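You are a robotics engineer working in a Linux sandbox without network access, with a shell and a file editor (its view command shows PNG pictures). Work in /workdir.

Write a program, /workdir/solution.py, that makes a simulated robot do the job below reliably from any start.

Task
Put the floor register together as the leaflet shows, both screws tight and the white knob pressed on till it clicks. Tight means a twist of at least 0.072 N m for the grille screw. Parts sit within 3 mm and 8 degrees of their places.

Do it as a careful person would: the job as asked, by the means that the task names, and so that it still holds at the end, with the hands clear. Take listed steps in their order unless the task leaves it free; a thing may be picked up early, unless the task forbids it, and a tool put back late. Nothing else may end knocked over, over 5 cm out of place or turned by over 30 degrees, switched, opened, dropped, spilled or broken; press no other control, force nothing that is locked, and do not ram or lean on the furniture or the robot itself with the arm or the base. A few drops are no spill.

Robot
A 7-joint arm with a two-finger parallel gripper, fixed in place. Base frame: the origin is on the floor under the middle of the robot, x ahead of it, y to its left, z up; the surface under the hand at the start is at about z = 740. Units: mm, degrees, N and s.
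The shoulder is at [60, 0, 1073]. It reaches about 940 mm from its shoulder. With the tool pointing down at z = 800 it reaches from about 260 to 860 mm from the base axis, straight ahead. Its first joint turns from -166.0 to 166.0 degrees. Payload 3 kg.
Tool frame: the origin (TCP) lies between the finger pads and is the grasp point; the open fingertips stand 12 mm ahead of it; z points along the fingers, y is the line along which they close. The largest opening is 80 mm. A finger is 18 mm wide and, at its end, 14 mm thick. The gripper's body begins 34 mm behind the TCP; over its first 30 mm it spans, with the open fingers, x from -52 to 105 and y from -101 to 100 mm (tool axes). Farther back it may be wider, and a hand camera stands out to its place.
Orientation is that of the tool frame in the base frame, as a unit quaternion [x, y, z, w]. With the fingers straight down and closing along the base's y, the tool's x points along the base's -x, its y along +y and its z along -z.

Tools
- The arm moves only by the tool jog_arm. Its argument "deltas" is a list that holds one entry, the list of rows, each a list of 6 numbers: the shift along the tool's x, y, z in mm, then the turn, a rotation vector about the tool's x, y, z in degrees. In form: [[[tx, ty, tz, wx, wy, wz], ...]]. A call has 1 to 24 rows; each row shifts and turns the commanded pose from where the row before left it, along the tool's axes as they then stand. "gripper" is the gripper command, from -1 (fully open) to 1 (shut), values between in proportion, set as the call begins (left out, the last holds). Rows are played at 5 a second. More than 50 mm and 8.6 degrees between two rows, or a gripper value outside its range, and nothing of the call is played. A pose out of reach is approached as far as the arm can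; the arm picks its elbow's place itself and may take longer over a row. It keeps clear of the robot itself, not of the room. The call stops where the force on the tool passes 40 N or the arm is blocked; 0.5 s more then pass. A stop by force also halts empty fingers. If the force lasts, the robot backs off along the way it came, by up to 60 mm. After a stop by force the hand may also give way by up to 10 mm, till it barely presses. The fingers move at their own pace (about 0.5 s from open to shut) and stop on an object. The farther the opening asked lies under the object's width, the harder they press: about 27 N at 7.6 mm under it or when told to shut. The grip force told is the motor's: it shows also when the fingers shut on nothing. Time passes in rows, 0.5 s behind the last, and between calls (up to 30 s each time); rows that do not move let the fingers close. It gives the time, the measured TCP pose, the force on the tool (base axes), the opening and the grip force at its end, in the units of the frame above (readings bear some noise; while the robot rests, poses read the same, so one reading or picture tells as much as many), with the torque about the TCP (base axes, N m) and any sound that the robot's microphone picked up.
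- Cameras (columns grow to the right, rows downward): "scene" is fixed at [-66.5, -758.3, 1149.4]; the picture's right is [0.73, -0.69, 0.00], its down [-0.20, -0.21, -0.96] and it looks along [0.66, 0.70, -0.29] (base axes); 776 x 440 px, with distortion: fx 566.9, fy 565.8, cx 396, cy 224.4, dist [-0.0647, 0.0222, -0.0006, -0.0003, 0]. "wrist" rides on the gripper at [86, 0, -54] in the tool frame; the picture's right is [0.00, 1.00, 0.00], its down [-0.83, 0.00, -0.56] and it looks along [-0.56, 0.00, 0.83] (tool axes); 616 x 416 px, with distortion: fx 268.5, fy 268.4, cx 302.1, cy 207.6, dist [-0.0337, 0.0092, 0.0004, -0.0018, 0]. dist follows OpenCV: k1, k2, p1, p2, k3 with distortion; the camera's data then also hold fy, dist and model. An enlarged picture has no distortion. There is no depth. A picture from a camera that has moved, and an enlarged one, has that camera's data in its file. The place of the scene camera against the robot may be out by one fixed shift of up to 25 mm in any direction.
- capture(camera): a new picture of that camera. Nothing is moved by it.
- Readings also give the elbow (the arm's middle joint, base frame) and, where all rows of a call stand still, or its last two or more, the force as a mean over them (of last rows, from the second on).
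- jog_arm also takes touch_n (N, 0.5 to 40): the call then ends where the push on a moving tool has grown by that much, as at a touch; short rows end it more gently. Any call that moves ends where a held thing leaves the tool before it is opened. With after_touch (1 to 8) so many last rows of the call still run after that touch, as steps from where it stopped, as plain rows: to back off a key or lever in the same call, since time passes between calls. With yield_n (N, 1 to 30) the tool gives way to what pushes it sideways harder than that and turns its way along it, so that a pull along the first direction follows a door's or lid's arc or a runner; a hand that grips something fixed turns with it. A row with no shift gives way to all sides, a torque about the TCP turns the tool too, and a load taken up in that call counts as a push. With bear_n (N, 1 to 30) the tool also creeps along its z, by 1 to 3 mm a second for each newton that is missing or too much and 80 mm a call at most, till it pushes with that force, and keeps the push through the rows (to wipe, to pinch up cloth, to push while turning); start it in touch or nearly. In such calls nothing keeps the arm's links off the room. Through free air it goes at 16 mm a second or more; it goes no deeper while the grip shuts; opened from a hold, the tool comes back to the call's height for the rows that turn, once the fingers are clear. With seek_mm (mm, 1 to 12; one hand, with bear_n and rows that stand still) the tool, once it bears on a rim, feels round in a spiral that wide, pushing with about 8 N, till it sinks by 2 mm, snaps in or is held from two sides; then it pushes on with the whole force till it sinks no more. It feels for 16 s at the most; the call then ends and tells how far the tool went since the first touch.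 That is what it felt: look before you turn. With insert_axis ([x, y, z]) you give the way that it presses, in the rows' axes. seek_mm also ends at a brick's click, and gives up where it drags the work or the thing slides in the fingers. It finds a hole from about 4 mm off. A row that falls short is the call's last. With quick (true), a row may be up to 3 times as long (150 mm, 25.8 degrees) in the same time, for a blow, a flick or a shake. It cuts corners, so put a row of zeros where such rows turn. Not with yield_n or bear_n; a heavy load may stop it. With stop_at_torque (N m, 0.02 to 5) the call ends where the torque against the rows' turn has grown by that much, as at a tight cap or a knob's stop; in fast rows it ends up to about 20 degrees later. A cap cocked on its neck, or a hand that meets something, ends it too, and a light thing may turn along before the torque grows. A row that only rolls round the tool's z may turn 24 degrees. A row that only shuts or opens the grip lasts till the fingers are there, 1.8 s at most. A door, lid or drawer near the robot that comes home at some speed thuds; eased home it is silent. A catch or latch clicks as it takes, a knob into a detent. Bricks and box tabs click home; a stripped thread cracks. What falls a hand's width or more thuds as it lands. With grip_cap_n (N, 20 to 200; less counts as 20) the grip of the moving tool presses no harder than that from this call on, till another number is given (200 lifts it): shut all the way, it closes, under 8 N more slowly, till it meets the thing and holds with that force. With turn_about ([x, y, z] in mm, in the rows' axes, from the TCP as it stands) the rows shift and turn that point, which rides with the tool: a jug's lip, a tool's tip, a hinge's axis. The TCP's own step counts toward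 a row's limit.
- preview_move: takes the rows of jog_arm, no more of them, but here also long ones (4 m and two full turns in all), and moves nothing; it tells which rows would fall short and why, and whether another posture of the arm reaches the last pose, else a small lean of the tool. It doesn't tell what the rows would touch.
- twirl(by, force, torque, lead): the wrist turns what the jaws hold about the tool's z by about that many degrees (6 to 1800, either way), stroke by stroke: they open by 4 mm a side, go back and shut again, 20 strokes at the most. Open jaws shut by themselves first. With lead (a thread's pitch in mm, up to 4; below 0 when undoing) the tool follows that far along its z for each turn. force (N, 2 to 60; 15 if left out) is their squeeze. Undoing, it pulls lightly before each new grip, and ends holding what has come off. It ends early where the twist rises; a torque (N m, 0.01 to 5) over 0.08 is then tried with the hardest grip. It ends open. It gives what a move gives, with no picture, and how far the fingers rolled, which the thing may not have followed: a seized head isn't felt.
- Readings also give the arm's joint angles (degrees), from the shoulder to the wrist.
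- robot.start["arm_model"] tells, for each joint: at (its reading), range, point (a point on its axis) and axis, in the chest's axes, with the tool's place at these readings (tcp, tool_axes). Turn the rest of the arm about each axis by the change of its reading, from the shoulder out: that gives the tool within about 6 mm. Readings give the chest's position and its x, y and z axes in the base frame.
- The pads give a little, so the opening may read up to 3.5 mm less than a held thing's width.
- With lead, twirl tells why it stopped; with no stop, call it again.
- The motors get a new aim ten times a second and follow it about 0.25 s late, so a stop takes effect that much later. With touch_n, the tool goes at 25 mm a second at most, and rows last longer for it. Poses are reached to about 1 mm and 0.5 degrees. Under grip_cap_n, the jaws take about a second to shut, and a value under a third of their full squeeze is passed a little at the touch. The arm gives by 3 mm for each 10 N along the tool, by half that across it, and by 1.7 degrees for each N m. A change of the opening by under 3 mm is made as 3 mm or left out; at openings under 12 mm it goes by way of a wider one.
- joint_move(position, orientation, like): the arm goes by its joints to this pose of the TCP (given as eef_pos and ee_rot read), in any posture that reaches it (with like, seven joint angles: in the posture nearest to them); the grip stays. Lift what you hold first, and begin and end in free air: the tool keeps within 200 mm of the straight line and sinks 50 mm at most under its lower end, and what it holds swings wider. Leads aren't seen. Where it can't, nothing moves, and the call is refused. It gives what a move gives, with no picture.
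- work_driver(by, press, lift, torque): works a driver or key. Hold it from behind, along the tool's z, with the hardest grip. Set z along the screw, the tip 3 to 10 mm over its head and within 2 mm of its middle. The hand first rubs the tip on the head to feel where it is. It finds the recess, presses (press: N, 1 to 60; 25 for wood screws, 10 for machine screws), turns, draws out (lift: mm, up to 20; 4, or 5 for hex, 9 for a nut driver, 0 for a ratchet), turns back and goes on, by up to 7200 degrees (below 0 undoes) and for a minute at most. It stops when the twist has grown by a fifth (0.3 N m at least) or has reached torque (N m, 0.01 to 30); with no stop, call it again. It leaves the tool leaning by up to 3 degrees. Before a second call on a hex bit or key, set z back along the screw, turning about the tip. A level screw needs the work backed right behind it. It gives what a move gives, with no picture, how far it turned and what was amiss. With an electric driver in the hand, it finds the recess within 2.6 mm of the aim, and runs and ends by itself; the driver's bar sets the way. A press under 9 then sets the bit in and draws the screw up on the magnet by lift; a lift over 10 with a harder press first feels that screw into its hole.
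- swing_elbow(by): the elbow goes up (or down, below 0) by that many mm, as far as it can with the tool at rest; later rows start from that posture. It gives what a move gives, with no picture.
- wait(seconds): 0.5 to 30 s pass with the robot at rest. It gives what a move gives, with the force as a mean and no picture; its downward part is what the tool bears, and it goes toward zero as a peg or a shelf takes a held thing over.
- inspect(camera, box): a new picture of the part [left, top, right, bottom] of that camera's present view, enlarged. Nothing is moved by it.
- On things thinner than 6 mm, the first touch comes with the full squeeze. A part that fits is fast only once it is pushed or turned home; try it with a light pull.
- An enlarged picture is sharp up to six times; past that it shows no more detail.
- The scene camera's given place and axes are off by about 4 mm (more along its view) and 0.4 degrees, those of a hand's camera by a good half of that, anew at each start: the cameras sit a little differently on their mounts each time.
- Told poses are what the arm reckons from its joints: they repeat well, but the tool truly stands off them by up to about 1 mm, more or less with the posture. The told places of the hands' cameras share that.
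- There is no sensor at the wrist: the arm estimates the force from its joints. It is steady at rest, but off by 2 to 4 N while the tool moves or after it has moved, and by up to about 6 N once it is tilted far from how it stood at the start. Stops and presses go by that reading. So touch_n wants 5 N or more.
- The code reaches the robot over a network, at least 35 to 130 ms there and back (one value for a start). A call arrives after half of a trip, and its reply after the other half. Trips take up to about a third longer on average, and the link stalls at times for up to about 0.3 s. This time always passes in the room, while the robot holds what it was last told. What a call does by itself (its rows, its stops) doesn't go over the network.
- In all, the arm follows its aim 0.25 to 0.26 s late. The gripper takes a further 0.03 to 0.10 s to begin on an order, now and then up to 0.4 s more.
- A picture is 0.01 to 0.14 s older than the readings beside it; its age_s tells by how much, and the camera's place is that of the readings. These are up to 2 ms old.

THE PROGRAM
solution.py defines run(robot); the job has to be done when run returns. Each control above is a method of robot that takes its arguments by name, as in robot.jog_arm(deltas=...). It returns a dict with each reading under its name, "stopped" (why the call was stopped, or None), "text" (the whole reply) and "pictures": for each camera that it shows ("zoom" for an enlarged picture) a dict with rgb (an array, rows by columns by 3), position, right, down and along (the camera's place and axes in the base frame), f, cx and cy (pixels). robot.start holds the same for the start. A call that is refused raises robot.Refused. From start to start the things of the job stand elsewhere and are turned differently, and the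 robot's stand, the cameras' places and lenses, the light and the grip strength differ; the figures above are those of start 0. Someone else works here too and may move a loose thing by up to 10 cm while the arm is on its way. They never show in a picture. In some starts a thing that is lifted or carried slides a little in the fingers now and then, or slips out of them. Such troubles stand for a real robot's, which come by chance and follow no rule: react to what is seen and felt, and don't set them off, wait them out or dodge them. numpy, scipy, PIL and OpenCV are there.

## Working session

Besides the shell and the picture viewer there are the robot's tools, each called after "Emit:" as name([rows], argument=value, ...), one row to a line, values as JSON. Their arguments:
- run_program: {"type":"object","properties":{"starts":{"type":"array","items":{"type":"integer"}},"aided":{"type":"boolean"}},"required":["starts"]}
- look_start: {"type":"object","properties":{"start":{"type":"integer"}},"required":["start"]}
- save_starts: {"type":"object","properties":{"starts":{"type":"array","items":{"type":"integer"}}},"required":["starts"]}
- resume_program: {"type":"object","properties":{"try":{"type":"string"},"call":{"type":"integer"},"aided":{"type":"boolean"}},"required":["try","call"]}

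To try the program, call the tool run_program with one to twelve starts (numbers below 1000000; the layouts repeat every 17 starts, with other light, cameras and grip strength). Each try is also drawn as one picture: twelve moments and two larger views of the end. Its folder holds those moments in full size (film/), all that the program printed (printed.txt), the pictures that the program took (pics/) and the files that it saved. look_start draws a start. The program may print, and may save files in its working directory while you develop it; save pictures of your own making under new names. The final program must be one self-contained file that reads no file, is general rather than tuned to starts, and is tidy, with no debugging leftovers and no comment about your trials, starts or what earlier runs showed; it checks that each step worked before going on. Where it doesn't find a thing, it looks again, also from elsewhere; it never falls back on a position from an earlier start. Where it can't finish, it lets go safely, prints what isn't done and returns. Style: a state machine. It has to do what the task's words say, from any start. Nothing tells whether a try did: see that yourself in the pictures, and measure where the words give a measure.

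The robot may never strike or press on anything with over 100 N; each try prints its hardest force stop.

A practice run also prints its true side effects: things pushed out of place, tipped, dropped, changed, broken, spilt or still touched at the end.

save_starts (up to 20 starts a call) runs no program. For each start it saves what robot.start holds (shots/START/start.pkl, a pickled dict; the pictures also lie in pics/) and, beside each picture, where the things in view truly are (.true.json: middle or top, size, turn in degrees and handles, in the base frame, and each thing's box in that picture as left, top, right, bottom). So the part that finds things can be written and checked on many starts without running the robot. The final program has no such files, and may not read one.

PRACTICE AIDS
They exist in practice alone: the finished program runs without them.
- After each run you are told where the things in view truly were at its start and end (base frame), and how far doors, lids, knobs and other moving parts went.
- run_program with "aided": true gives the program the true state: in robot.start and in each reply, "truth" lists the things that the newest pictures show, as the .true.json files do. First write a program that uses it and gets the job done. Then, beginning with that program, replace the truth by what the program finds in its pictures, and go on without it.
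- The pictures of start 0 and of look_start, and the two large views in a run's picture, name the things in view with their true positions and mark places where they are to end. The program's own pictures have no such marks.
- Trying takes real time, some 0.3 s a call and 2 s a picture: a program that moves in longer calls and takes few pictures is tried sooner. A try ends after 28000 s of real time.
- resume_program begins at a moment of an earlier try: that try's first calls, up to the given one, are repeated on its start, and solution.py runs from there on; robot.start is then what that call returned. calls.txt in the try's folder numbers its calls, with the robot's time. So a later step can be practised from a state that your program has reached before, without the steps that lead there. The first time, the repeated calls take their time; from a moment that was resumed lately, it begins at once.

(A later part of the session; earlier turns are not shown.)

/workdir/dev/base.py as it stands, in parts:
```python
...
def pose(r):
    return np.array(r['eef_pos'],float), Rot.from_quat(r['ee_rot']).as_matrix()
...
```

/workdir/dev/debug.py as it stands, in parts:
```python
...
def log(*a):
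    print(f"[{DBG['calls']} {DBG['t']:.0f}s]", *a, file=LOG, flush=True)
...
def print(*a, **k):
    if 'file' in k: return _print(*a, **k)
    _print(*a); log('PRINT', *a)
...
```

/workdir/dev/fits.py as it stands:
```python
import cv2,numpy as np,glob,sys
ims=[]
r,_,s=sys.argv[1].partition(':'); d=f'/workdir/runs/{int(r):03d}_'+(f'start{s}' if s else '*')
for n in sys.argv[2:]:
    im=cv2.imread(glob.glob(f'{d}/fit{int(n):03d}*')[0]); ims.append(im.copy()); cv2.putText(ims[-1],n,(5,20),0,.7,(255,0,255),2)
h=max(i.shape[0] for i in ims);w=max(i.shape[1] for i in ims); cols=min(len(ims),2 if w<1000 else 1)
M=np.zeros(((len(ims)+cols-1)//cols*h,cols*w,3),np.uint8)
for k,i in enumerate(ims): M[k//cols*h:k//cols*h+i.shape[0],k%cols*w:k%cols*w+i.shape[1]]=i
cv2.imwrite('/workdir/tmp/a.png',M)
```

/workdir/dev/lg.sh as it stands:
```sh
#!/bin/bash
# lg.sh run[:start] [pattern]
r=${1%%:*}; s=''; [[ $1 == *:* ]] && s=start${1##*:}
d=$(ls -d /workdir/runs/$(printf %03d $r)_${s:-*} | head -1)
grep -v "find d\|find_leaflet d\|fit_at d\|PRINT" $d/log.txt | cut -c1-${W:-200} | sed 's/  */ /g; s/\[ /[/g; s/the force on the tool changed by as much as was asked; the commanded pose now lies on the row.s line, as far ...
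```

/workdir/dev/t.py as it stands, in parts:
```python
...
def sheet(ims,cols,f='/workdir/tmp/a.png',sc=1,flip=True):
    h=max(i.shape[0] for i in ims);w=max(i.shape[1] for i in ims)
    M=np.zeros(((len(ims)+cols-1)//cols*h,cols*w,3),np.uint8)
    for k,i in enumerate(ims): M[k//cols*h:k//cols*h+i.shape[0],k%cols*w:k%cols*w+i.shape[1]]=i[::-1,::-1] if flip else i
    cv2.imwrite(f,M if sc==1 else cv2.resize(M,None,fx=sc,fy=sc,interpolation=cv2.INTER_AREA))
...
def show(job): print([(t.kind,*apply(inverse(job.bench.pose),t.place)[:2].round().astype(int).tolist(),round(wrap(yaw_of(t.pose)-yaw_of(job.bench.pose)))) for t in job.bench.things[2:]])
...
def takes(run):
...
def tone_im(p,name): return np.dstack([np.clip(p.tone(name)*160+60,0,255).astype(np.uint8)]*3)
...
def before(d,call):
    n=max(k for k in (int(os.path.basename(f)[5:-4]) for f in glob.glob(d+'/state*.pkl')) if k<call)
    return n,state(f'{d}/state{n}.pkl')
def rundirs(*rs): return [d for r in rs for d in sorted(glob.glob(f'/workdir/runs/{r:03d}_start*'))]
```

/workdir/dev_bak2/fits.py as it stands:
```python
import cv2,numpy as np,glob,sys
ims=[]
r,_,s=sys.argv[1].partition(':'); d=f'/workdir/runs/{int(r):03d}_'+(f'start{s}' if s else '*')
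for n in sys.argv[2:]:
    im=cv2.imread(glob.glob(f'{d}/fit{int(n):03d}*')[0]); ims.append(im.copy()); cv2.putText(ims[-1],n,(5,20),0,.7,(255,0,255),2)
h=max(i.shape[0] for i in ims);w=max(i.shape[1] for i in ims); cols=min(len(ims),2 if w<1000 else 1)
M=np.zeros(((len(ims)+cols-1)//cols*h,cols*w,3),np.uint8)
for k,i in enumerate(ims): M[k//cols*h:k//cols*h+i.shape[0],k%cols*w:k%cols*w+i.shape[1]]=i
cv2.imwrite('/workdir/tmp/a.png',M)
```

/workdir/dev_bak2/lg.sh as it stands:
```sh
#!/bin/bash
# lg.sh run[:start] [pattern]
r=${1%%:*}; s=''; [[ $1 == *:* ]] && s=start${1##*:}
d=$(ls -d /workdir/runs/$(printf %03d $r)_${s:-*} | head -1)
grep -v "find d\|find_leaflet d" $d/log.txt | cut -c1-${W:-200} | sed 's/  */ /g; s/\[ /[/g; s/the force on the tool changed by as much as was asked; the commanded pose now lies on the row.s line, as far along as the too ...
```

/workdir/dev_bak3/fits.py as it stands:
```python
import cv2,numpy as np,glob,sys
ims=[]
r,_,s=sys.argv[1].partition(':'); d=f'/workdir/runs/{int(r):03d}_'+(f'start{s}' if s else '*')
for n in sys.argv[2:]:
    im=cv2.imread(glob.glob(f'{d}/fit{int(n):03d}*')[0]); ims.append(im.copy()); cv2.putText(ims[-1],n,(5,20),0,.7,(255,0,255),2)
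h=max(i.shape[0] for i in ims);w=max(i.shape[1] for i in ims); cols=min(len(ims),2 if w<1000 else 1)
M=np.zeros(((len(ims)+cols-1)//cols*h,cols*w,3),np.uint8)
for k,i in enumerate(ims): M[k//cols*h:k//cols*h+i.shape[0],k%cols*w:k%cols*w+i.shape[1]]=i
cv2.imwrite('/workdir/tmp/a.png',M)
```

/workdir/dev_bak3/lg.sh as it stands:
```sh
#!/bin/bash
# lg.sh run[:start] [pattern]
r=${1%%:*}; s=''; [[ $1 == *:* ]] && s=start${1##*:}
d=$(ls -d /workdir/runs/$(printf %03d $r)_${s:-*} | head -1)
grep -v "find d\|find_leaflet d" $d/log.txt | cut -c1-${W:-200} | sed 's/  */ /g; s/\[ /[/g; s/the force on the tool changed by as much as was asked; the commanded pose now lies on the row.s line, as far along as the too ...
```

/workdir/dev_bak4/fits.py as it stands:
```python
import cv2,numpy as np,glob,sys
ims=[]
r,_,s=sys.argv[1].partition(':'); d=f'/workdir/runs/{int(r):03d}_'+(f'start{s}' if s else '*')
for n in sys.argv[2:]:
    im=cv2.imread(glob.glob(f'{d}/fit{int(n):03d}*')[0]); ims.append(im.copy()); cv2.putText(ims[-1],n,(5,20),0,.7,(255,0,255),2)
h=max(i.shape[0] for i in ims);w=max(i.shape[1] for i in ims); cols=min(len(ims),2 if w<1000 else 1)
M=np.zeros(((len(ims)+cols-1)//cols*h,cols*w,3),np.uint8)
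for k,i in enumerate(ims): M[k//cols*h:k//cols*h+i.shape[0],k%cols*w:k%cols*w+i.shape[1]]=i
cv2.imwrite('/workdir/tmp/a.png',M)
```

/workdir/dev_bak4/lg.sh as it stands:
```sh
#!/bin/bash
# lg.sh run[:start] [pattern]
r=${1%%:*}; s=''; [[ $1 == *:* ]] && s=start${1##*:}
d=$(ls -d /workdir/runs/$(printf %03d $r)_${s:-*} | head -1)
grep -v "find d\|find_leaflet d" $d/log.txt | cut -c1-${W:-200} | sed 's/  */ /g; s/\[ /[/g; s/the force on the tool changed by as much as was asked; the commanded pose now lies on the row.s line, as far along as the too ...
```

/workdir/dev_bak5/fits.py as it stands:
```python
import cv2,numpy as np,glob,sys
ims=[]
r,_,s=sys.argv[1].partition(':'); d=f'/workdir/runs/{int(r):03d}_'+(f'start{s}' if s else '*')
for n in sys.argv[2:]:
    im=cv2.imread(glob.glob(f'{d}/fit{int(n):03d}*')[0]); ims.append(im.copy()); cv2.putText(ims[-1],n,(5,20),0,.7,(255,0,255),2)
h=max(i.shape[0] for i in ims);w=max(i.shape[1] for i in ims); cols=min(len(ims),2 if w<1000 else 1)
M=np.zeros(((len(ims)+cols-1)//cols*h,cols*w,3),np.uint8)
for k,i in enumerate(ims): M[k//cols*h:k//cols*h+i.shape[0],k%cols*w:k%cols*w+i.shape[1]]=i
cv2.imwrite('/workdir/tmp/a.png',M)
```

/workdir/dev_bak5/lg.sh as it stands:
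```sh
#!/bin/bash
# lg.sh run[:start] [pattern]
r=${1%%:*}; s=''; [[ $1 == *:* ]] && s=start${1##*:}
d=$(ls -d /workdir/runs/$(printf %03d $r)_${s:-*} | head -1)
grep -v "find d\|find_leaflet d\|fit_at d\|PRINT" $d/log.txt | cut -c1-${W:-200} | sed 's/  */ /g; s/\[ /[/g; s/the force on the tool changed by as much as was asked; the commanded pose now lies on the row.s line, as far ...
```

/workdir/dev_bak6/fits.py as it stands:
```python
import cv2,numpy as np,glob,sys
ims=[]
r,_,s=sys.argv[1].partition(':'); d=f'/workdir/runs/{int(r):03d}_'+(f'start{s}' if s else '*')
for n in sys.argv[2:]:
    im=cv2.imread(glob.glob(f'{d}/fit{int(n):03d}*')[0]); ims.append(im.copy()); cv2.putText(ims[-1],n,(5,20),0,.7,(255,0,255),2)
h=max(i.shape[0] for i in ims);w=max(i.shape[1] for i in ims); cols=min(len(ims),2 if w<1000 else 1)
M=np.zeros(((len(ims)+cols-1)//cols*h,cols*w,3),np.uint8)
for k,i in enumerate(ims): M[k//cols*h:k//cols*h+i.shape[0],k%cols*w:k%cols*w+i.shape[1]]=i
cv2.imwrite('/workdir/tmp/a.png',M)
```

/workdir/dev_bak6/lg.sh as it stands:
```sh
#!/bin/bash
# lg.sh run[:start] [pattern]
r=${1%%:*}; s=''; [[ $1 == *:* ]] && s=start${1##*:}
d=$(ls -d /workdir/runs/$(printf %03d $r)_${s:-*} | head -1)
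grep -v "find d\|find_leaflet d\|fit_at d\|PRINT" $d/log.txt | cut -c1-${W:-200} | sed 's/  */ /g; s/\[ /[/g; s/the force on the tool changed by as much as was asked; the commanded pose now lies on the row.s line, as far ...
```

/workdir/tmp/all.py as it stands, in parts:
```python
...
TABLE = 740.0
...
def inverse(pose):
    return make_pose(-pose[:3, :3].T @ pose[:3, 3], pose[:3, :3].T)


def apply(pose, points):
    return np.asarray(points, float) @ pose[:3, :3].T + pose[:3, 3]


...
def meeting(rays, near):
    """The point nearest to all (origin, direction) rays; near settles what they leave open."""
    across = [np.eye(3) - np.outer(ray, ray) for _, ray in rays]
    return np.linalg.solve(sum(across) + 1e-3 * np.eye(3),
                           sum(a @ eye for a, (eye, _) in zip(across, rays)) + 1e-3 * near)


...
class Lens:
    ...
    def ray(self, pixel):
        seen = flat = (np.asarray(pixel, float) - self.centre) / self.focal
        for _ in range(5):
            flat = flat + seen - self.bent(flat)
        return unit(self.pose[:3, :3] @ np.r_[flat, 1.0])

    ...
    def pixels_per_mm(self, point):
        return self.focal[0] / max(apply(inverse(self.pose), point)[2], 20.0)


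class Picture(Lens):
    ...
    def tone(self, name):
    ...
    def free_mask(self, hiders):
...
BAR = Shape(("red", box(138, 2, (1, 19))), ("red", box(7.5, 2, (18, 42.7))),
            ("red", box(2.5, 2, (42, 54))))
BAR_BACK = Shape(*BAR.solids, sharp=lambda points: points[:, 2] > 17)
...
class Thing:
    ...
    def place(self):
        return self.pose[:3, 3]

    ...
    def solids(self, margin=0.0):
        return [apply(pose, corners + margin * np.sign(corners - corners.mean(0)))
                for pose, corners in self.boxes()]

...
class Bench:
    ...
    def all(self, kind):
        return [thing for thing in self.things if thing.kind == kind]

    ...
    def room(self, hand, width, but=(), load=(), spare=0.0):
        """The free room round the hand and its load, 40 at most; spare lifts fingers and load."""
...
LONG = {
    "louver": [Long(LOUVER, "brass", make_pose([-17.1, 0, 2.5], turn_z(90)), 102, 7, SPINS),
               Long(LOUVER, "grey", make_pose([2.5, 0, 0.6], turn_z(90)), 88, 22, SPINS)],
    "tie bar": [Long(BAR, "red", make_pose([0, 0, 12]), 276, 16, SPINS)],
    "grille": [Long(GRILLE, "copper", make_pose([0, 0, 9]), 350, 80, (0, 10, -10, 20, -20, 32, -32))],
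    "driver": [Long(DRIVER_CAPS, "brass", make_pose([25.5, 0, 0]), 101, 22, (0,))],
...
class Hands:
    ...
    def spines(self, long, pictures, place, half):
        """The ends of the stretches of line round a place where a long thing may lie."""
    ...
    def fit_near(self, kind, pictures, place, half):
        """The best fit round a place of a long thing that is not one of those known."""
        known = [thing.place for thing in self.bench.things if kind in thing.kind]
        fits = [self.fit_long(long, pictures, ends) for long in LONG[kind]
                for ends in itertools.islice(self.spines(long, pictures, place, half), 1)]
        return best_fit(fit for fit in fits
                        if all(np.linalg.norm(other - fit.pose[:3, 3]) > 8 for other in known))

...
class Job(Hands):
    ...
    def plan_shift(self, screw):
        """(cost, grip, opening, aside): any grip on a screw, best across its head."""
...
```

View /workdir/tmp/a.png

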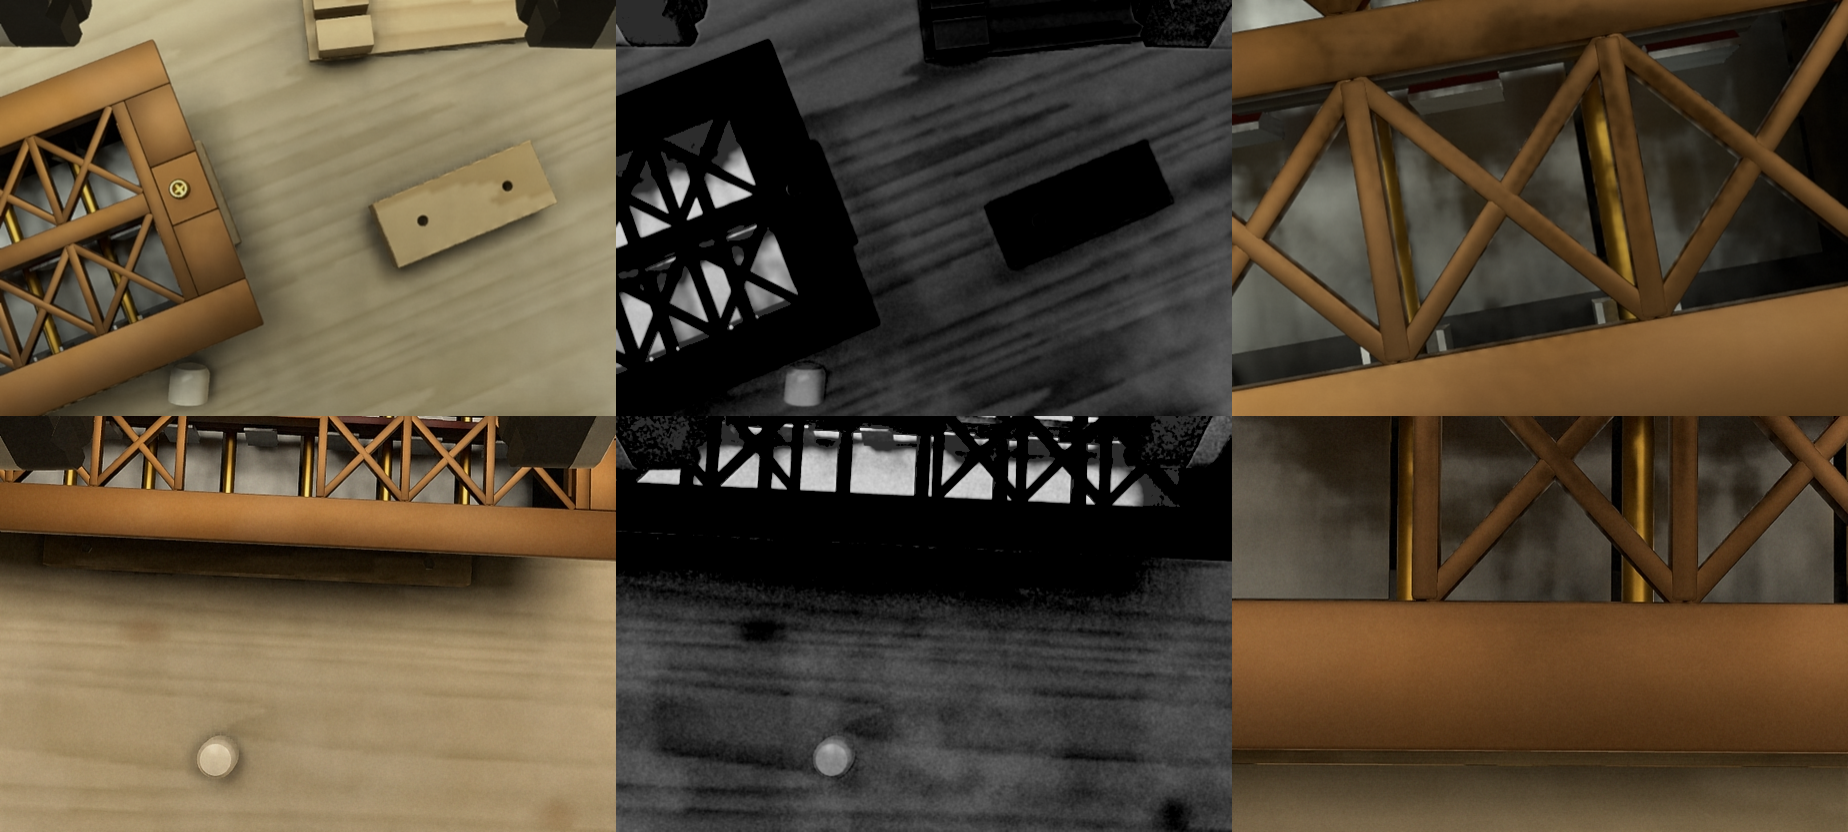

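```bash
cd /workdir; W=190 dev/lg.sh 52:192 "SEARCH\|TROUBLE\|STEP take_stray\|STEP lay" | cut -c1-170 | head -14; W=190 dev/lg.sh 52:192 | grep -B16 "not seen in its" | cut -c1-170
```

```text
[164 265s] TROUBLE take_louver no louver lies handy
[186 302s] SEARCH louver [-286.64 146.17 0. ] -> (array([-286.69, 146.93, -1.41]), 'x', array([-0.76, 0.65, -0.04]), 'z', array([-0.03, 0.03, 1. ])) []
[186 302s] STEP take_stray
[196 327s] STEP lay_stray
[220 368s] SEARCH louver [-274.7 10.16 -2.94] -> (array([-274.65, 10.44, -0.52]), 'x', array([0.71, 0.7 , -0.04]), 'z', array([0.03, 0.03, 1. ])) []
[224 382s] TROUBLE take_louver the louver is not where it was
[244 414s] SEARCH louver [-274.65 10.44 -0.52] -> (array([-274.63, 10.4 , -0.75]), 'x', array([0.71, 0.7 , -0.02]), 'z', array([0.01, 0.02, 1. ])) []
[267 458s] TROUBLE seat_louver the louver is not seen in its notches
[426 736s] SEARCH louver [126.73 -0.03 10.08] -> None []
[426 736s] TROUBLE find_stray the louver is nowhere in sight
[452 777s] TROUBLE take_louver no louver in sight
[602 1040s] SEARCH louver [-0. 0. 0.] -> None []
[602 1040s] TROUBLE find_stray the louver is nowhere in sight
[628 1081s] TROUBLE take_louver no louver in sight
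[244 414s] fit#63 LOUVER fit_long[0.99, 0.99, 0.99, 0.62, 0.55] d [-4.43 2.23 -7.84 2.58 31.05 0.58] score 0.99 n 734 at [655.61 423.97 739.25] -45.4
[244 414s] SEARCH louver [-274.65 10.44 -0.52] -> (array([-274.63, 10.4 , -0.75]), 'x', array([0.71, 0.7 , -0.02]), 'z', array([0.01, 0.02, 1. ])) []
[244 414s] STEP take_louver
[248 426s] fit#64 LOUVER refit d [0.48 0.65 0. 0. 0. 0.07] score 0.81 n 310 at [656.41 424.08 740. ] -45.3
[250 431s] feel [-0. -0. -62.] False h 21.8 aim [0.51 0.08 0.8 ] F [-0.8, 1.0, 1.5]
[251 432s] settle 1 miss [0.37 0.08 0.7 -0.04 -0.11 0.04] aim [0.37 0.08 0.7 ] j [22. 59. 18. 76. -21. 48. -89.]
[252 433s] grip 0 -> 11.5 25.1
[253 435s] STEP seat_louver
[258 445s] fit#65 ? check_hold[0.87, 0.85, 0.85, 0.22] d [-1.3 -0.15 0.58 0.1 -0. 0.03] score 0.87 n 104 at [644.45 24.76 798.79] -90.0
[258 445s] held louver [-0.93 0.15 23.21] x [57.3 -0.03 0.11] y [-0.03 -57.3 -0.1 ]
[258 445s] fit#66 FRAME_RIM refit_frame d [0. -0.19 -1.23 0. 0.12 -0. ] score 0.94 n 48 at [644.5 149.36 738.77] -90.1
[260 447s] settle 2 miss [0.33 0.15 0.49 0.06 -0.06 -0.35] aim [0.45 0.1 0.17] j [-8. 29. 10. 119. -9. 33. -81.]
[261 451s] feel [-0. -0. -41.] False h 42.3 aim [-0.25 0.3 0.77] F [-1.7, 1.2, 0.2]
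[262 452s] feel [-0. -0. -9.] False h 33.5 aim [0.35 0.1 0.97] F [-1.9, 4.5, 3.0]
[263 454s] grip 26 -> 26.6 0.0
[267 458s] fit#67 LOUVER louver_seated d [1.27 0.04 0. 0. 0. -0.06] score 0.31 n 326 at [644.49 22.08 752. ] -90.2
[267 458s] TROUBLE seat_louver the louver is not seen in its notches
```

```bash
cd /workdir; python3 dev/fits.py 52:192 67; cp tmp/a.png tmp/b.png; cat > tmp/x.py <<'E'
exec(open('/workdir/dev/t.py').read())
T=[p for p in takes(f'/workdir/runs/052_start192') if 267<=p.call<=290]
print([p.call for p in T])
sheet([cv2.resize(p.rgb[:,:,::-1],(616,416)) for p in T[1:6]]+[cv2.imread('/workdir/tmp/b.png')[::-1,::-1][-416:,-616:]],3)
E
python3 tmp/x.py; W=190 dev/lg.sh 52:192 | awk '/^\[26[89] |^\[2[789][0-9] /' | cut -c1-170 | head; W=190 dev/lg.sh 52:192 | tail -22 | cut -c1-150
```

```text
[267, 272, 275, 278, 281, 284, 287, 290]
[269 462s] STEP find_stray
[1027 1791s] feel [-0. -0. -36.] False h 45.4 aim [0.81 1.16 0.55] F [-2.2, 1.6, 1.4]
[1031 1796s] settle 4 miss [0.11 0.16 -0.35 -0.06 0. 0.02] aim [0.14 1.54 0.01] j [72. 81. -75. 111. 87. 73. -128.]
[1032 1798s] feel [-0. -0. -14.] False h 30.7 aim [0.14 1.44 0.21] F [-3.1, 1.3, 1.1]
[1033 1800s] grip 0 -> 11.5 24.5
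[1034 1802s] STEP lay_stray
[1036 1809s] feel [-0. -0. -17.] False h 28.8 aim [1. -0.1 0.08] F [-2.2, 0.8, 0.8]
[1037 1812s] jog_arm {'touch_n': 6} -> stopped in row 9: the force on the tool changed by as much as was asked; the commanded pose now lies on the row
[1037 1812s] feel [-0. -0. -16.] True h 21.2 aim [0. 0. 0.] F [-3.4, 1.7, 1.2]
[1038 1813s] grip 23.5 -> 23.8 0.0
[1040 1816s] STEP find_stray
[1058 1844s] fit#133 LOUVER fit_long[1.0, 0.99, 0.47, 0.45, 0.44] d [-1.31 0.32 -2.39 0.52 1.8 0.72] score 1.00 n 767 at [527.76 -125.48 739.88] -179.
[1058 1844s] fit#134 LOUVER fit_long[1.0, 1.0, 1.0, 1.0, 1.0] d [-0. 0. -0.01 0. 0.06 0. ] score 1.00 n 767 at [527.76 -125.48 739.87] -179.8
[1058 1844s] fit#135 LOUVER fit_long[1.0, 0.99, 0.55, 0.54, 0.54] d [-2.24 0.49 -11.37 0.47 1.85 -0.05] score 1.00 n 768 at [527.76 -125.48 739.92] -1
[1058 1844s] SEARCH louver [275.23 -122.66 0.39] -> (array([275.05, -116.41, -0.08]), 'x', array([0. , -1. , -0.03]), 'z', array([-0. , -0.03, 1. ])) 
[1058 1844s] STEP take_louver
[1061 1854s] fit#136 LOUVER refit d [-0.33 -0.13 0. 0. 0. -0.09] score 0.98 n 309 at [528.09 -125.35 740. ] -179.9
[1063 1858s] feel [-0. -0. -62.] False h 21.0 aim [-0.69 -0.74 -0.01] F [-2.1, 1.6, 0.1]
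[1065 1861s] settle 2 miss [0.02 -0.15 -0.2 -0.34 -0.11 0.04] aim [-0.57 -0.99 -0.41] j [64. 81. -72. 130. 94. 70. -66.]
[1066 1863s] grip 0 -> 11.5 25.2
[1067 1864s] STEP seat_louver
[1068 1865s] jog_arm {} -> stopped in row 4: the held thing left the tool; the commanded pose is now the measured one [550.7 -96.8 799. ] F [-2.5 0.2 
[1068 1865s] TROUBLE seat_louver the arm stopped: stopped in row 4: the held thing left the tool; the commanded pose is now the measured one
```

View /workdir/tmp/a.png

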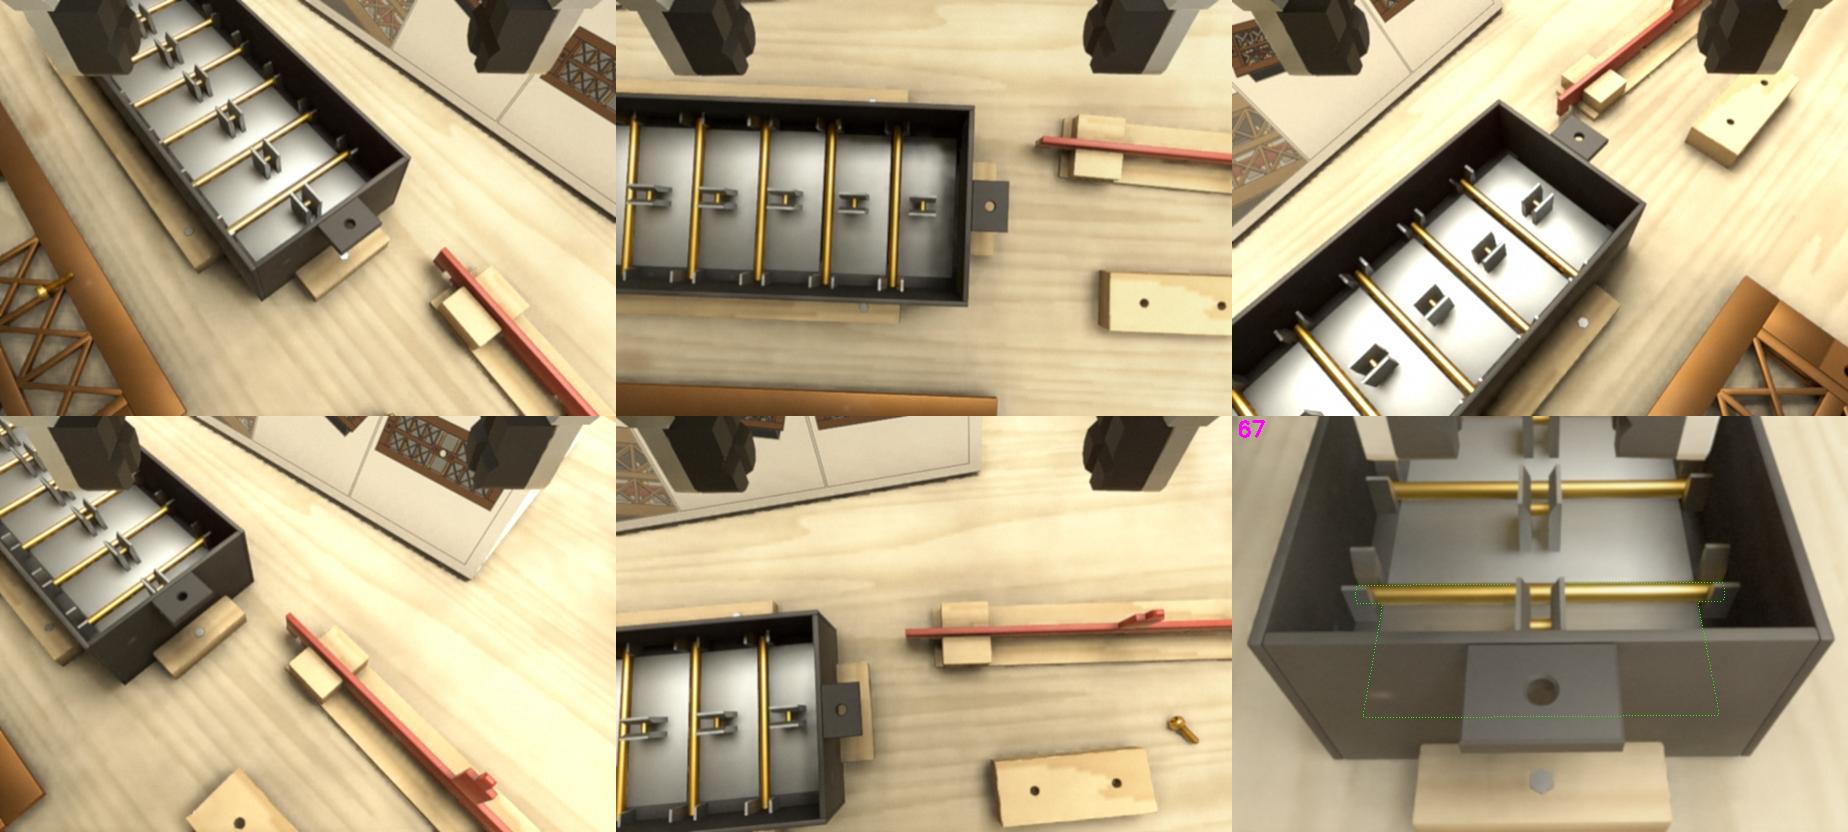

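```bash
cd /workdir; cat > tmp/x.py <<'E'
exec(open('/workdir/dev/t.py').read())
d='/workdir/runs/052_start192'
n,job=before(d,270); T=[p for p in takes(d) if 270<=p.call<=278]
spot=np.r_[job.stray.place[:2],TABLE]
for long in LONG['louver']:
    for e in job.spines(long,T,spot,190): print(long.tone,apply(inverse(job.bench.pose),e).round().tolist())
known=[t.solids(1)[0] for t in job.bench.things if 'louver' in t.kind]
ims=[]
for p in T:
    level=p.tone('brass'); size=int(25.5*p.pixels_per_mm(spot)); level=level-np.maximum(cv2.morphologyEx(level,cv2.MORPH_OPEN,np.ones((size,size))),0)
    m=cv2.dilate(level,np.ones((3,3)))*p.free_mask(known)>0.55
    ims.append(cv2.resize(tone_im(p,'brass'),(616,416))); ims.append(cv2.resize(np.dstack([m*255]*3).astype(np.uint8),(616,416)))
sheet(ims[::2]+ims[1::2],3,sc=.7); print(T[0].tint)
E
python3 tmp/x.py
```

```text
[0.09383931756019592, 0.22791889309883118]
```

View /workdir/tmp/a.png

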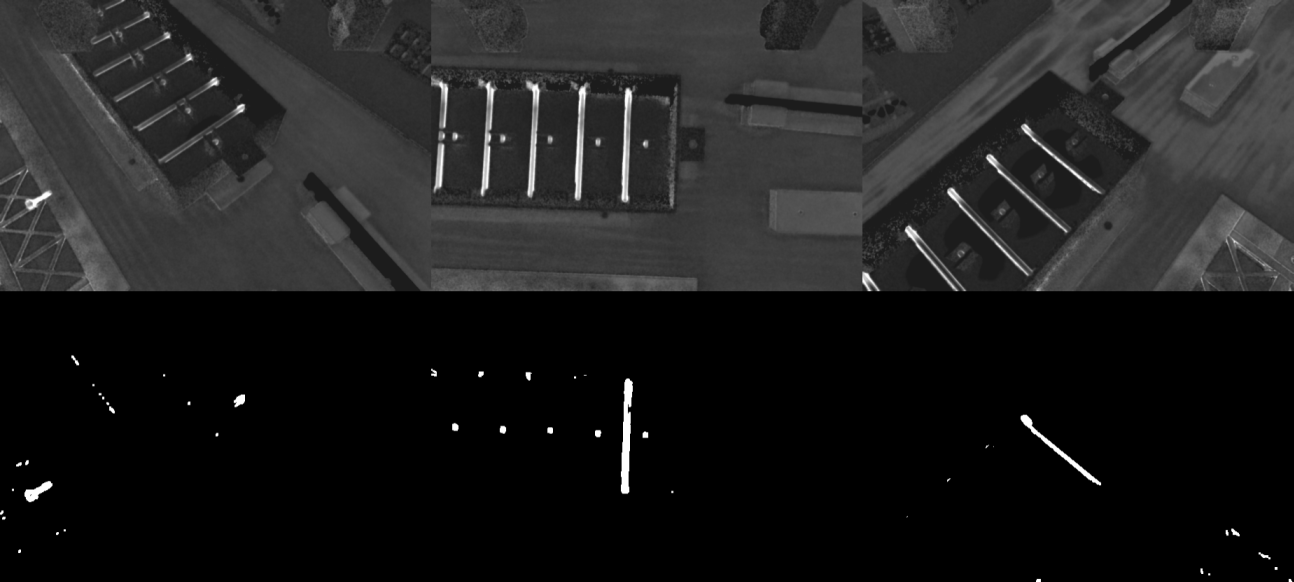

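```bash
cd /workdir; W=190 dev/lg.sh 52:194 | awk '/STEP take_bar/{f=1} f' | grep -v "jog_arm" | head -22 | cut -c1-150; W=190 dev/lg.sh 52:194 | awk '/^\[28[2-9] /{f=1} f' | grep "SEARCH\|STEP\|TROUB\|grip\|-22\|BAR" | head -30 | cut -c1-150
```

```text
[189 322s] STEP take_bar
[192 326s] fit#65 BAR refit d [-0.98 0.85 0. 0.81 0. 0.02] score 0.77 n 378 at [757.68 225.7 745. ] -44.0
[195 332s] fit#66 BAR refit d [0. -0.04 0. -1.46 -0. 0.02] score 0.88 n 289 at [757.65 225.67 745. ] -43.9
[197 336s] feel [-0. -0. -57.] False h 46.6 aim [-0.75 -0.72 1.6 ] F [-0.1, -0.5, 1.6]
[199 338s] settle 2 miss [0.23 -0.41 -0.3 -0.21 0.09 -0.12] aim [-0.38 -0.98 1.5 ] j [42. 62. -33. 75. 36. 54. 45.]
[200 340s] grip 0 -> 4.0 32.6
[201 342s] STEP seat_bar
[206 353s] fit#67 BAR lower_bar d [0. -0.06 0. 0.01 -0. 0.07] score 0.63 n 134 at [489.81 421.3 783.6 ] 135.0
[206 353s] fit#68 FRAME_RIM refit_frame d [-0. 1.27 -0.08 -0. -0.22 -0. ] score 0.92 n 128 at [491.2 421.26 739.92] -45.0
[208 355s] settle 2 miss [-0.05 0.17 -1. 0.2 0.08 0.04] aim [1.03 0.19 -0.3 ] j [49. 32. -4. 115. 4. 33. -94.]
[209 357s] feel [-0. -0. -22.] True h 68.3 aim [0. 0. 0.] F [0.4, 0.4, 1.8]
[212 360s] fit#69 BAR lower_bar d [-0. 0.19 0. -0.02 -0. 0.1 ] score 0.62 n 134 at [490.47 420.17 783. ] 135.0
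[212 360s] fit#70 FRAME_RIM refit_frame d [0. 1.11 -0.01 -0. -0.19 -0. ] score 0.91 n 127 at [491.08 421.14 739.99] -45.0
[214 362s] settle 2 miss [0.5 0.05 -0.2 -0.12 -0.04 -0.01] aim [-0.13 -0.03 -0.1 ] j [49. 32. -4. 115. 4. 33. -93.]
[215 364s] feel [-0. -0. -22.] True h 68.5 aim [0. 0. 0.] F [-0.4, -0.7, 3.2]
[218 367s] fit#71 BAR lower_bar d [0. -0.23 0. 0.03 -0. -0.15] score 0.61 n 134 at [490.01 421.07 782.8 ] 135.0
[218 367s] fit#72 FRAME_RIM refit_frame d [0. 1.29 -0.05 -0. -0.2 -0. ] score 0.91 n 127 at [491.21 421.27 739.95] -45.0
[220 369s] settle 2 miss [0.25 -0.18 -0.5 -0.08 -0.3 -0.12] aim [0.92 -0.07 -0.4 ] j [48. 32. -4. 115. 3. 33. -93.]
[221 371s] feel [-0. -0. -22.] True h 68.5 aim [0. 0. 0.] F [-0.2, 1.1, 2.2]
[224 374s] fit#73 BAR lower_bar d [0. 0.18 0. -0.02 -0. 0.14] score 0.66 n 134 at [490.1 419.68 782.6 ] 135.5
[224 374s] fit#74 FRAME_RIM refit_frame d [0. 1.09 -0.11 -0. -0.21 -0. ] score 0.91 n 127 at [491.07 421.13 739.89] -45.0
[226 376s] settle 2 miss [-0.29 -0.03 -0.1 0.18 0.08 -0.24] aim [-0.59 0.09 -0.4 ] j [48. 32. -3. 115. 3. 33. -92.]
[282 449s] grip 15.7 -> 15.8 0.1
[284 452s] STEP find_stray
[303 482s] fit#91 BAR fit_long[0.71, 0.71, 0.71, 0.7, 0.67] d [-0.58 22.66 5.1 69.59 1.59 1.35] score 0.71 n 747 at [759.16 228.41 745.65] 135.5
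[303 482s] SEARCH tie bar [326.35 48.71 23.7 ] -> (array([325.85, 54.37, 5.65]), 'x', array([-1. , -0.01, -0.01]), 'z', array([-0. , -0.35, 0.94])) []
[303 482s] STEP take_stray
[310 504s] grip 0 -> 15.4 32.7
[311 505s] grip 21.1 -> 21.3 0.0
[311 505s] TROUBLE take_stray the fingers missed the tie bar
[313 509s] STEP find_stray
[331 536s] fit#92 BAR fit_long[0.85, 0.85, 0.77, 0.76, 0.76] d [-0.13 2.31 -14.37 2.27 -1.86 -0.36] score 0.85 n 767 at [755.93 225.16 742.31] -44.4
[331 536s] fit#93 BAR fit_long[0.85, 0.85, 0.85, 0.85, 0.74] d [-8.17 0.1 -0.63 -0.4 -0.03 -0. ] score 0.85 n 765 at [756.09 225.16 741.68] -44.4
[331 536s] SEARCH tie bar [325.85 54.37 5.65] -> (array([325.97, 49.89, 1.68]), 'x', array([1. , 0.01, 0.01]), 'z', array([-0. , -0.03, 1. ])) []
[331 536s] STEP check_louvers
[334 547s] STEP take_bar
[337 551s] fit#101 BAR refit d [-0.21 1.19 -0. -2.66 0. -0.12] score 0.75 n 378 at [756.77 226.16 740.04] -44.5
[340 557s] fit#102 BAR refit d [0. -3.75 0. -2.42 0. 0.15] score 0.81 n 296 at [754.14 223.48 740.09] -44.4
[345 565s] grip 0 -> 4.0 33.1
[346 567s] STEP seat_bar
[351 577s] fit#103 BAR lower_bar d [-0. 0.51 0. -0.06 -0. 0.42] score 0.55 n 147 at [489.64 418.73 783.79] 135.5
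[354 583s] feel [-0. -0. -22.] False h 53.1 aim [-0.1 -1.64 0.38] F [0.4, 1.4, -0.3]
[355 584s] grip 24 -> 24.0 0.1
[357 587s] STEP check_bar
[360 593s] fit#105 BAR_BACK check_bar d [-0.15 0.32 1.23 0. 0.17 -0.21] score 0.80 n 208 at [490.42 420.69 760.23] -45.2
[360 593s] STEP clear_screws
[391 643s] TROUBLE clear_screws something is in the way of the screw
[393 647s] STEP find_stray
[402 660s] SEARCH screw [0.91 92.48 3.66] -> (array([0.97, 92.6 , 3.89]), 'x', array([0.97, 0.16, -0.17]), 'z', array([0.16, 0.04, 0.99])) []
[402 660s] STEP check_bar
[405 664s] fit#109 BAR_BACK check_bar d [0.05 0.15 1.47 0. 0.16 -0.21] score 0.81 n 206 at [490.44 420.43 760.47] -45.2
[405 664s] STEP clear_screws
```

```bash
cd /workdir; python3 dev/fits.py 52:194 65 66 67 103; cp tmp/a.png tmp/b.png
```

```text
(no output)
```

View /workdir/tmp/b.png

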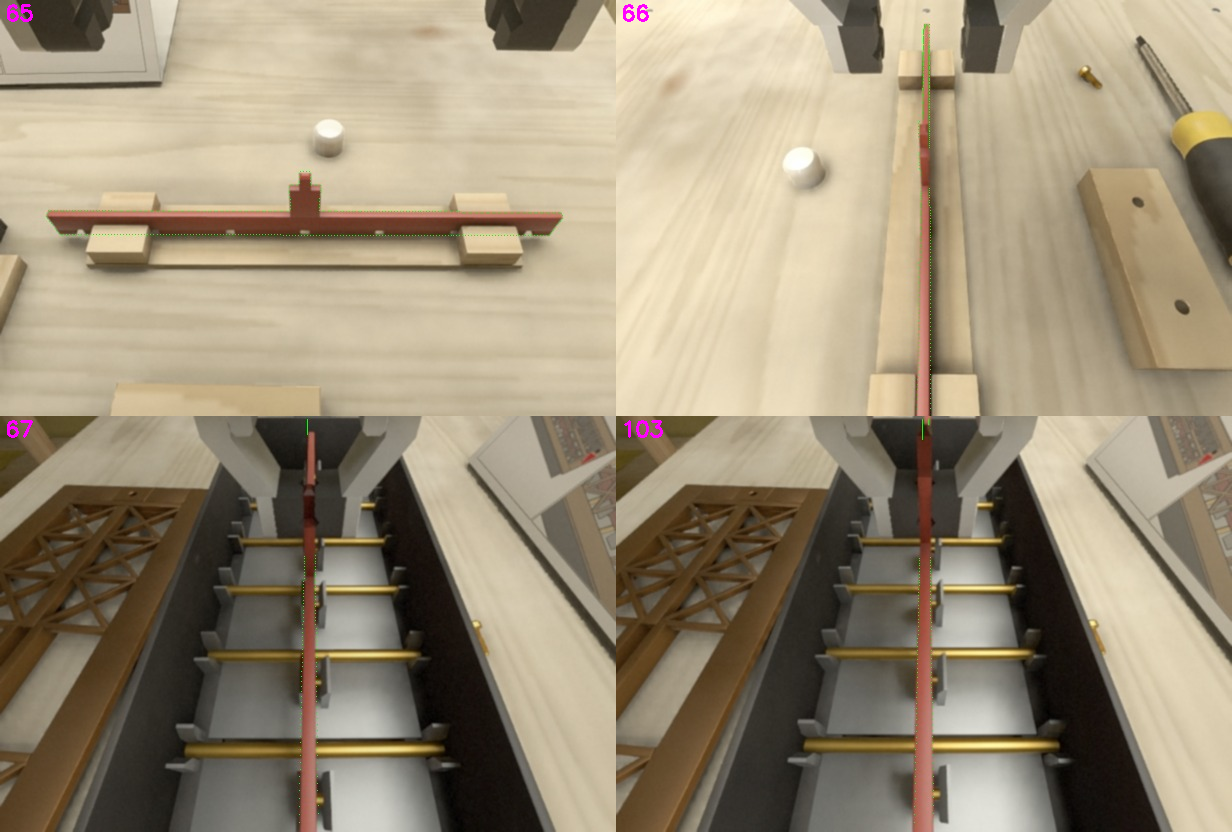

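```bash
cd /workdir; W=190 dev/lg.sh 52:194 | awk '/^\[36[0-9] /{f=1} f' | grep -v "jog_arm" | head -22 | cut -c1-170; grep SURVEY runs/052_start194/log.txt | cut -c1-60; cat > tmp/x.py <<'E'
exec(open('/workdir/dev/t.py').read())
d='/workdir/runs/052_start194'
n,job=before(d,410); show(job); s=job.bench.all('screw')[-1]
for s in job.bench.all('screw'):
  for k in range(3):
    p=job.plan_shift(s); B=inverse(job.bench.pose)
    if p: print(round(p[0],1),(B@p[1])[:3,3],'z',(B@p[1])[:3,2],'y',(B@p[1])[:3,1],p[2:],job.bench.room(p[1],p[2],[s],spare=6))
T=[p for p in takes(d) if 393<=p.call<=402]
sheet([cv2.resize(p.rgb[:,:,::-1],(616,416)) for p in T[:3]],3)
E
python3 tmp/x.py
```

```text
[360 593s] fit#105 BAR_BACK check_bar d [-0.15 0.32 1.23 0. 0.17 -0.21] score 0.80 n 208 at [490.42 420.69 760.23] -45.2
[360 593s] STEP clear_screws
[371 609s] fit#106 SCREW locate_screw[0.98, 0.98, 0.98, 0.97] d [0.14 0.48 -1.2 0. -17.2 -5.45] score 0.98 n 312 at [556.33 485.12 743.66] -35.4
[371 609s] locate [7.5 91. 6. ] -> (array([0.91, 92.48, 3.66]), array([0.8 , -0.57, -0.17]))
[383 628s] fit#107 SCREW locate_screw[0.96, 0.94, 0.94, 0.94] d [0.22 -1.71 -1.61 0. -15.12 14.43] score 0.96 n 324 at [752.09 66.97 743.88] 164.5
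[383 628s] locate [429.37 -69.25 6. ] -> (array([435. , -64.8 , 3.88]), array([-0.95, 0.26, -0.19]))
[386 636s] feel [-0. -0. -31.] False h 27.3 aim [-0.71 0.49 0.8 ] F [1.3, 0.9, 1.3]
[390 641s] settle 4 miss [0.28 0.21 -0.2 0. 0. 0.02] aim [-0.92 0.47 0.7 ] j [51. 51. -8. 89. 10. 41. -7.]
[391 643s] feel [-0. -0. -16.5] True h 21.8 aim [0. 0. 0.] F [0.1, -0.6, 2.8]
[391 643s] TROUBLE clear_screws something is in the way of the screw
[393 647s] STEP find_stray
[402 660s] fit#108 SCREW locate_screw[0.98, 0.98, 0.98, 0.97] d [0. 0.44 0.91 0. 0.6 -5.37] score 0.98 n 295 at [556.46 485.16 743.89] -35.5
[402 660s] locate [8.54 87.97 18. ] -> (array([0.97, 92.6 , 3.89]), array([0.8 , -0.57, -0.17]))
[402 660s] SEARCH screw [0.91 92.48 3.66] -> (array([0.97, 92.6 , 3.89]), 'x', array([0.97, 0.16, -0.17]), 'z', array([0.16, 0.04, 0.99])) []
[402 660s] STEP check_bar
[405 664s] fit#109 BAR_BACK check_bar d [0.05 0.15 1.47 0. 0.16 -0.21] score 0.81 n 206 at [490.44 420.43 760.47] -45.2
[405 664s] STEP clear_screws
[408 671s] feel [-0. -0. -31.] False h 26.7 aim [0.38 -0.08 0.2 ] F [-0.3, -0.3, 2.1]
[409 672s] settle 1 miss [0.31 -0.14 0.4 -0.32 -0.13 0.02] aim [0.31 -0.14 0.4 ] j [50. 50. -7. 89. 8. 41. -6.]
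[410 674s] feel [-0. -0. -16.5] True h 21.6 aim [0. 0. 0.] F [-0.1, -0.3, 2.8]
[410 674s] TROUBLE clear_screws something is in the way of the screw
[412 678s] STEP find_stray
[19 27s] SURVEY [('leaflet', 8, 165, 3), ('grille', 34, -161
[('leaflet', 8, 165, 3), ('grille', 34, -161, 176), ('driver', 299, -109, -4), ('knob', 339, 121, -1), ('block', 291, -55, 0), ('fitted louver', 84, 0, 0), ('fitted louver', 126, 0, 0), ('fitted louver', -126, 0, 0), ('fitted louver', -84, 0, 0), ('fitted louver', -42, 0, 0), ('fitted louver', 42, 0, 0), ('fitted louver', 0, 0, 0), ('stand', 327, 51, 1), ('tie bar', 0, 0, 0), ('screw', 435, -65, -150), ('screw', 1, 93, 10)]
1.1 [435.  -64.8  12.5] z [ 0.  0. -1.] y [-0.49  0.87  0.  ] (np.float64(18.000000000000007), 0) 17.331872406992716
0.0 [435.  -64.8  12.5] z [ 0.  0. -1.] y [ 0.49 -0.87  0.  ] (np.float64(18.0), 0) 21.617835413521142
0.6 [435.  -64.8  12.5] z [ 0.  0. -1.] y [-0.49  0.87  0.  ] (np.float64(18.000000000000007), 0) 17.331872406992716
9.3 [ 8.75 93.91 12.5 ] z [ 0.  0. -1.] y [-1.  0.  0.] (np.float64(29.669573483527138), 0) 2.0914508556041937
9.0 [ 8.75 93.91 12.5 ] z [ 0.  0. -1.] y [-1.  0.  0.] (np.float64(29.669573483527138), 0) 2.0914508556041937
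10.3 [ 8.75 93.91 12.5 ] z [ 0.  0. -1.] y [-1.  0.  0.] (np.float64(29.669573483527138), 0) 2.0914508556041937
```

View /workdir/tmp/a.png

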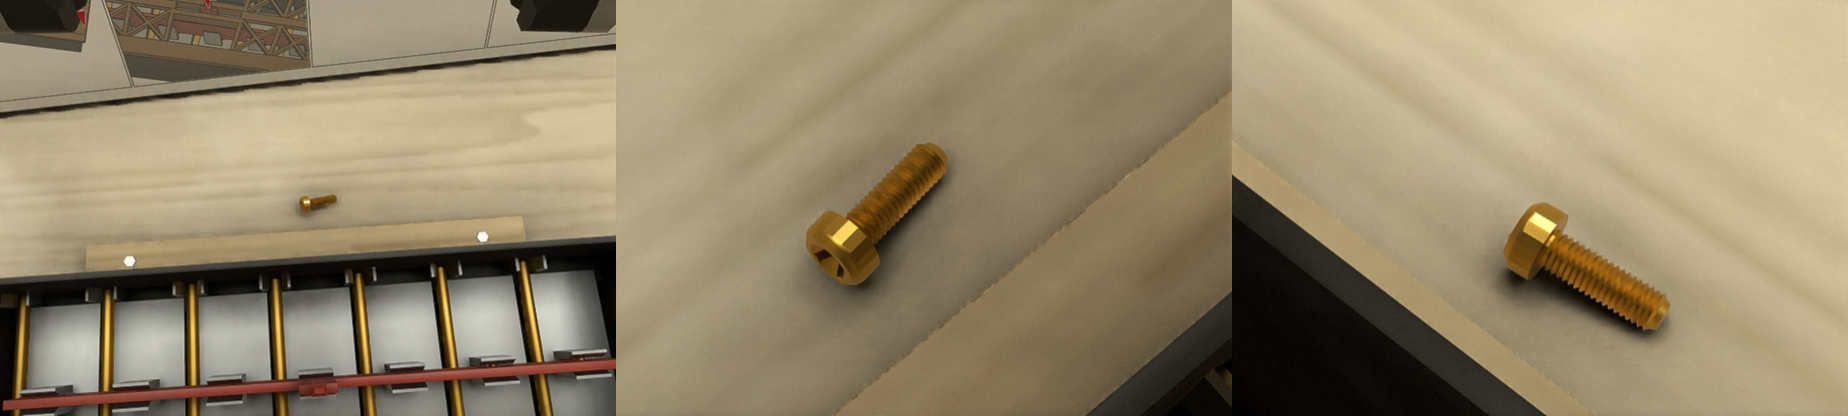

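```bash
cd /workdir; cat >> dev/t.py <<'E'
def searches(run,kind):
    """(dir, call, job, last three pictures, logged result)"""
    import re
    for d in rundirs(run):
        T=None
        for l in open(d+'/log.txt'):
            if ' SEARCH '+kind in l:
                c=int(l[1:].split()[0]); T=T or takes(d); n,job=before(d,c)
                yield d[-3:],c,job,[p for p in T if n<p.call<=c],re.sub(r'array|\s+',' ',l.split('->')[1])[:110]
E
cat > tmp/x.py <<'E'
exec(open('/workdir/dev/t.py').read())
cases=[c for c in searches(52,'tie bar')]
seen=collections.Counter(); keep=[]
for c in cases:
    seen[c[0]]+=1
    if seen[c[0]]<=(2 if c[0] in('186','190') else 4): keep.append(c)
pickle.dump([(s,c,j.bench.pose,[(t.kind,t.pose) for t in j.bench.things],P[-3:],r) for s,c,j,P,r in keep],open('/workdir/tmp/bars.pkl','wb'))
for s,c,job,P,r in keep:
    P=P[-3:]; mid=meeting([(p.eye,p.ray(p.size/2)) for p in P],job.bench.pose[:3,3]); B=inverse(job.bench.pose)
    out=[]
    for shape in (BAR,BAR_BACK):
        LONG['tie bar'][0]=LONG['tie bar'][0]._replace(shape=shape)
        f=job.fit_near('tie bar',P,mid,215)
        out.append(f'{f.score:.2f} {(B@f.pose)[:3,3].round(1)} z{(B@f.pose)[:3,2]}' if f.pose is not None else None)
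    print(s,c,*out,sep=' | ')
E
python3 tmp/x.py
```

```text
186 | 276 | 0.66 [ 1.7  5.7 22.1] z[ 0.01 -0.32  0.95] | 0.72 [-0.6  2.1 16.8] z[-0.   -0.03  1.  ]
186 | 305 | 0.65 [ 0.1  5.6 22.2] z[-0.   -0.33  0.94] | 0.72 [-1.3 15.  27.1] z[ 0.01 -0.84  0.54]
187 | 241 | 0.94 [242.5  84.5  -0.8] z[ 0.01 -0.    1.  ] | 0.98 [242.5  84.2  -1.1] z[ 0.01 -0.    1.  ]
189 | 277 | 0.76 [80.5  8.5 42.3] z[-0.2  -0.06  0.98] | 0.87 [81.4  7.2 42.9] z[-0.2  -0.    0.98]
189 | 312 | 0.79 [-221.    98.6    1.4] z[ 0.02 -0.    1.  ] | 0.95 [-221.    98.7    1.2] z[ 0.02 -0.    1.  ]
190 | 241 | 0.76 [201.3 103.2   2.1] z[ 0.99 -0.17 -0.01] | 0.92 [201.4 103.4   2.2] z[ 0.99 -0.17 -0.02]
190 | 268 | 0.74 [201.3 103.5   2.3] z[ 0.99 -0.17 -0.03] | 0.92 [201.3 103.4   1.8] z[ 0.99 -0.17 -0.01]
193 | 263 | 0.65 [23.7  1.9 40.9] z[-0.12 -0.05  0.99] | 0.72 [24.3  9.4 41.1] z[-0.1  -0.46  0.88]
193 | 298 | 0.73 [-222.3   53.8   -0. ] z[-1.   -0.    0.08] | 0.91 [-222.7   53.6   -0.7] z[-1.    0.    0.09]
193 | 332 | 0.73 [-351.7   32.4    1.5] z[0.72 0.7  0.06] | 0.92 [-352.    32.8    3. ] z[ 0.72  0.7  -0.05]
193 | 366 | 0.77 [-329.8   55.4    7.5] z[-0.    0.99 -0.11] | 0.87 [-330.    55.9    7.2] z[-0.01  0.99 -0.14]
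194 | 303 | 0.72 [325.8  54.3   5.8] z[-0.01 -0.35  0.94] | 0.96 [326.6  49.    3. ] z[-0.01 -0.02  1.  ]
194 | 331 | 0.85 [325.9  49.9   1.6] z[-0.   -0.03  1.  ] | 0.97 [325.8  49.    3. ] z[-0.   -0.01  1.  ]
195 | 226 | 0.71 [190.1  22.2  38.6] z[ 0.28 -0.06  0.96] | 0.85 [190.8  29.8  38.7] z[ 0.19 -0.46  0.87]
195 | 259 | 0.95 [ 328.5 -124.8   -0.3] z[-0.    0.01  1.  ] | 0.98 [ 328.9 -124.6   -0.4] z[-0.  0.  1.]
196 | 227 | 0.81 [344.4 133.7   5.8] z[ 0.01 -0.02  1.  ] | 0.95 [344.3 133.7   5.4] z[ 0.01 -0.01  1.  ]
```

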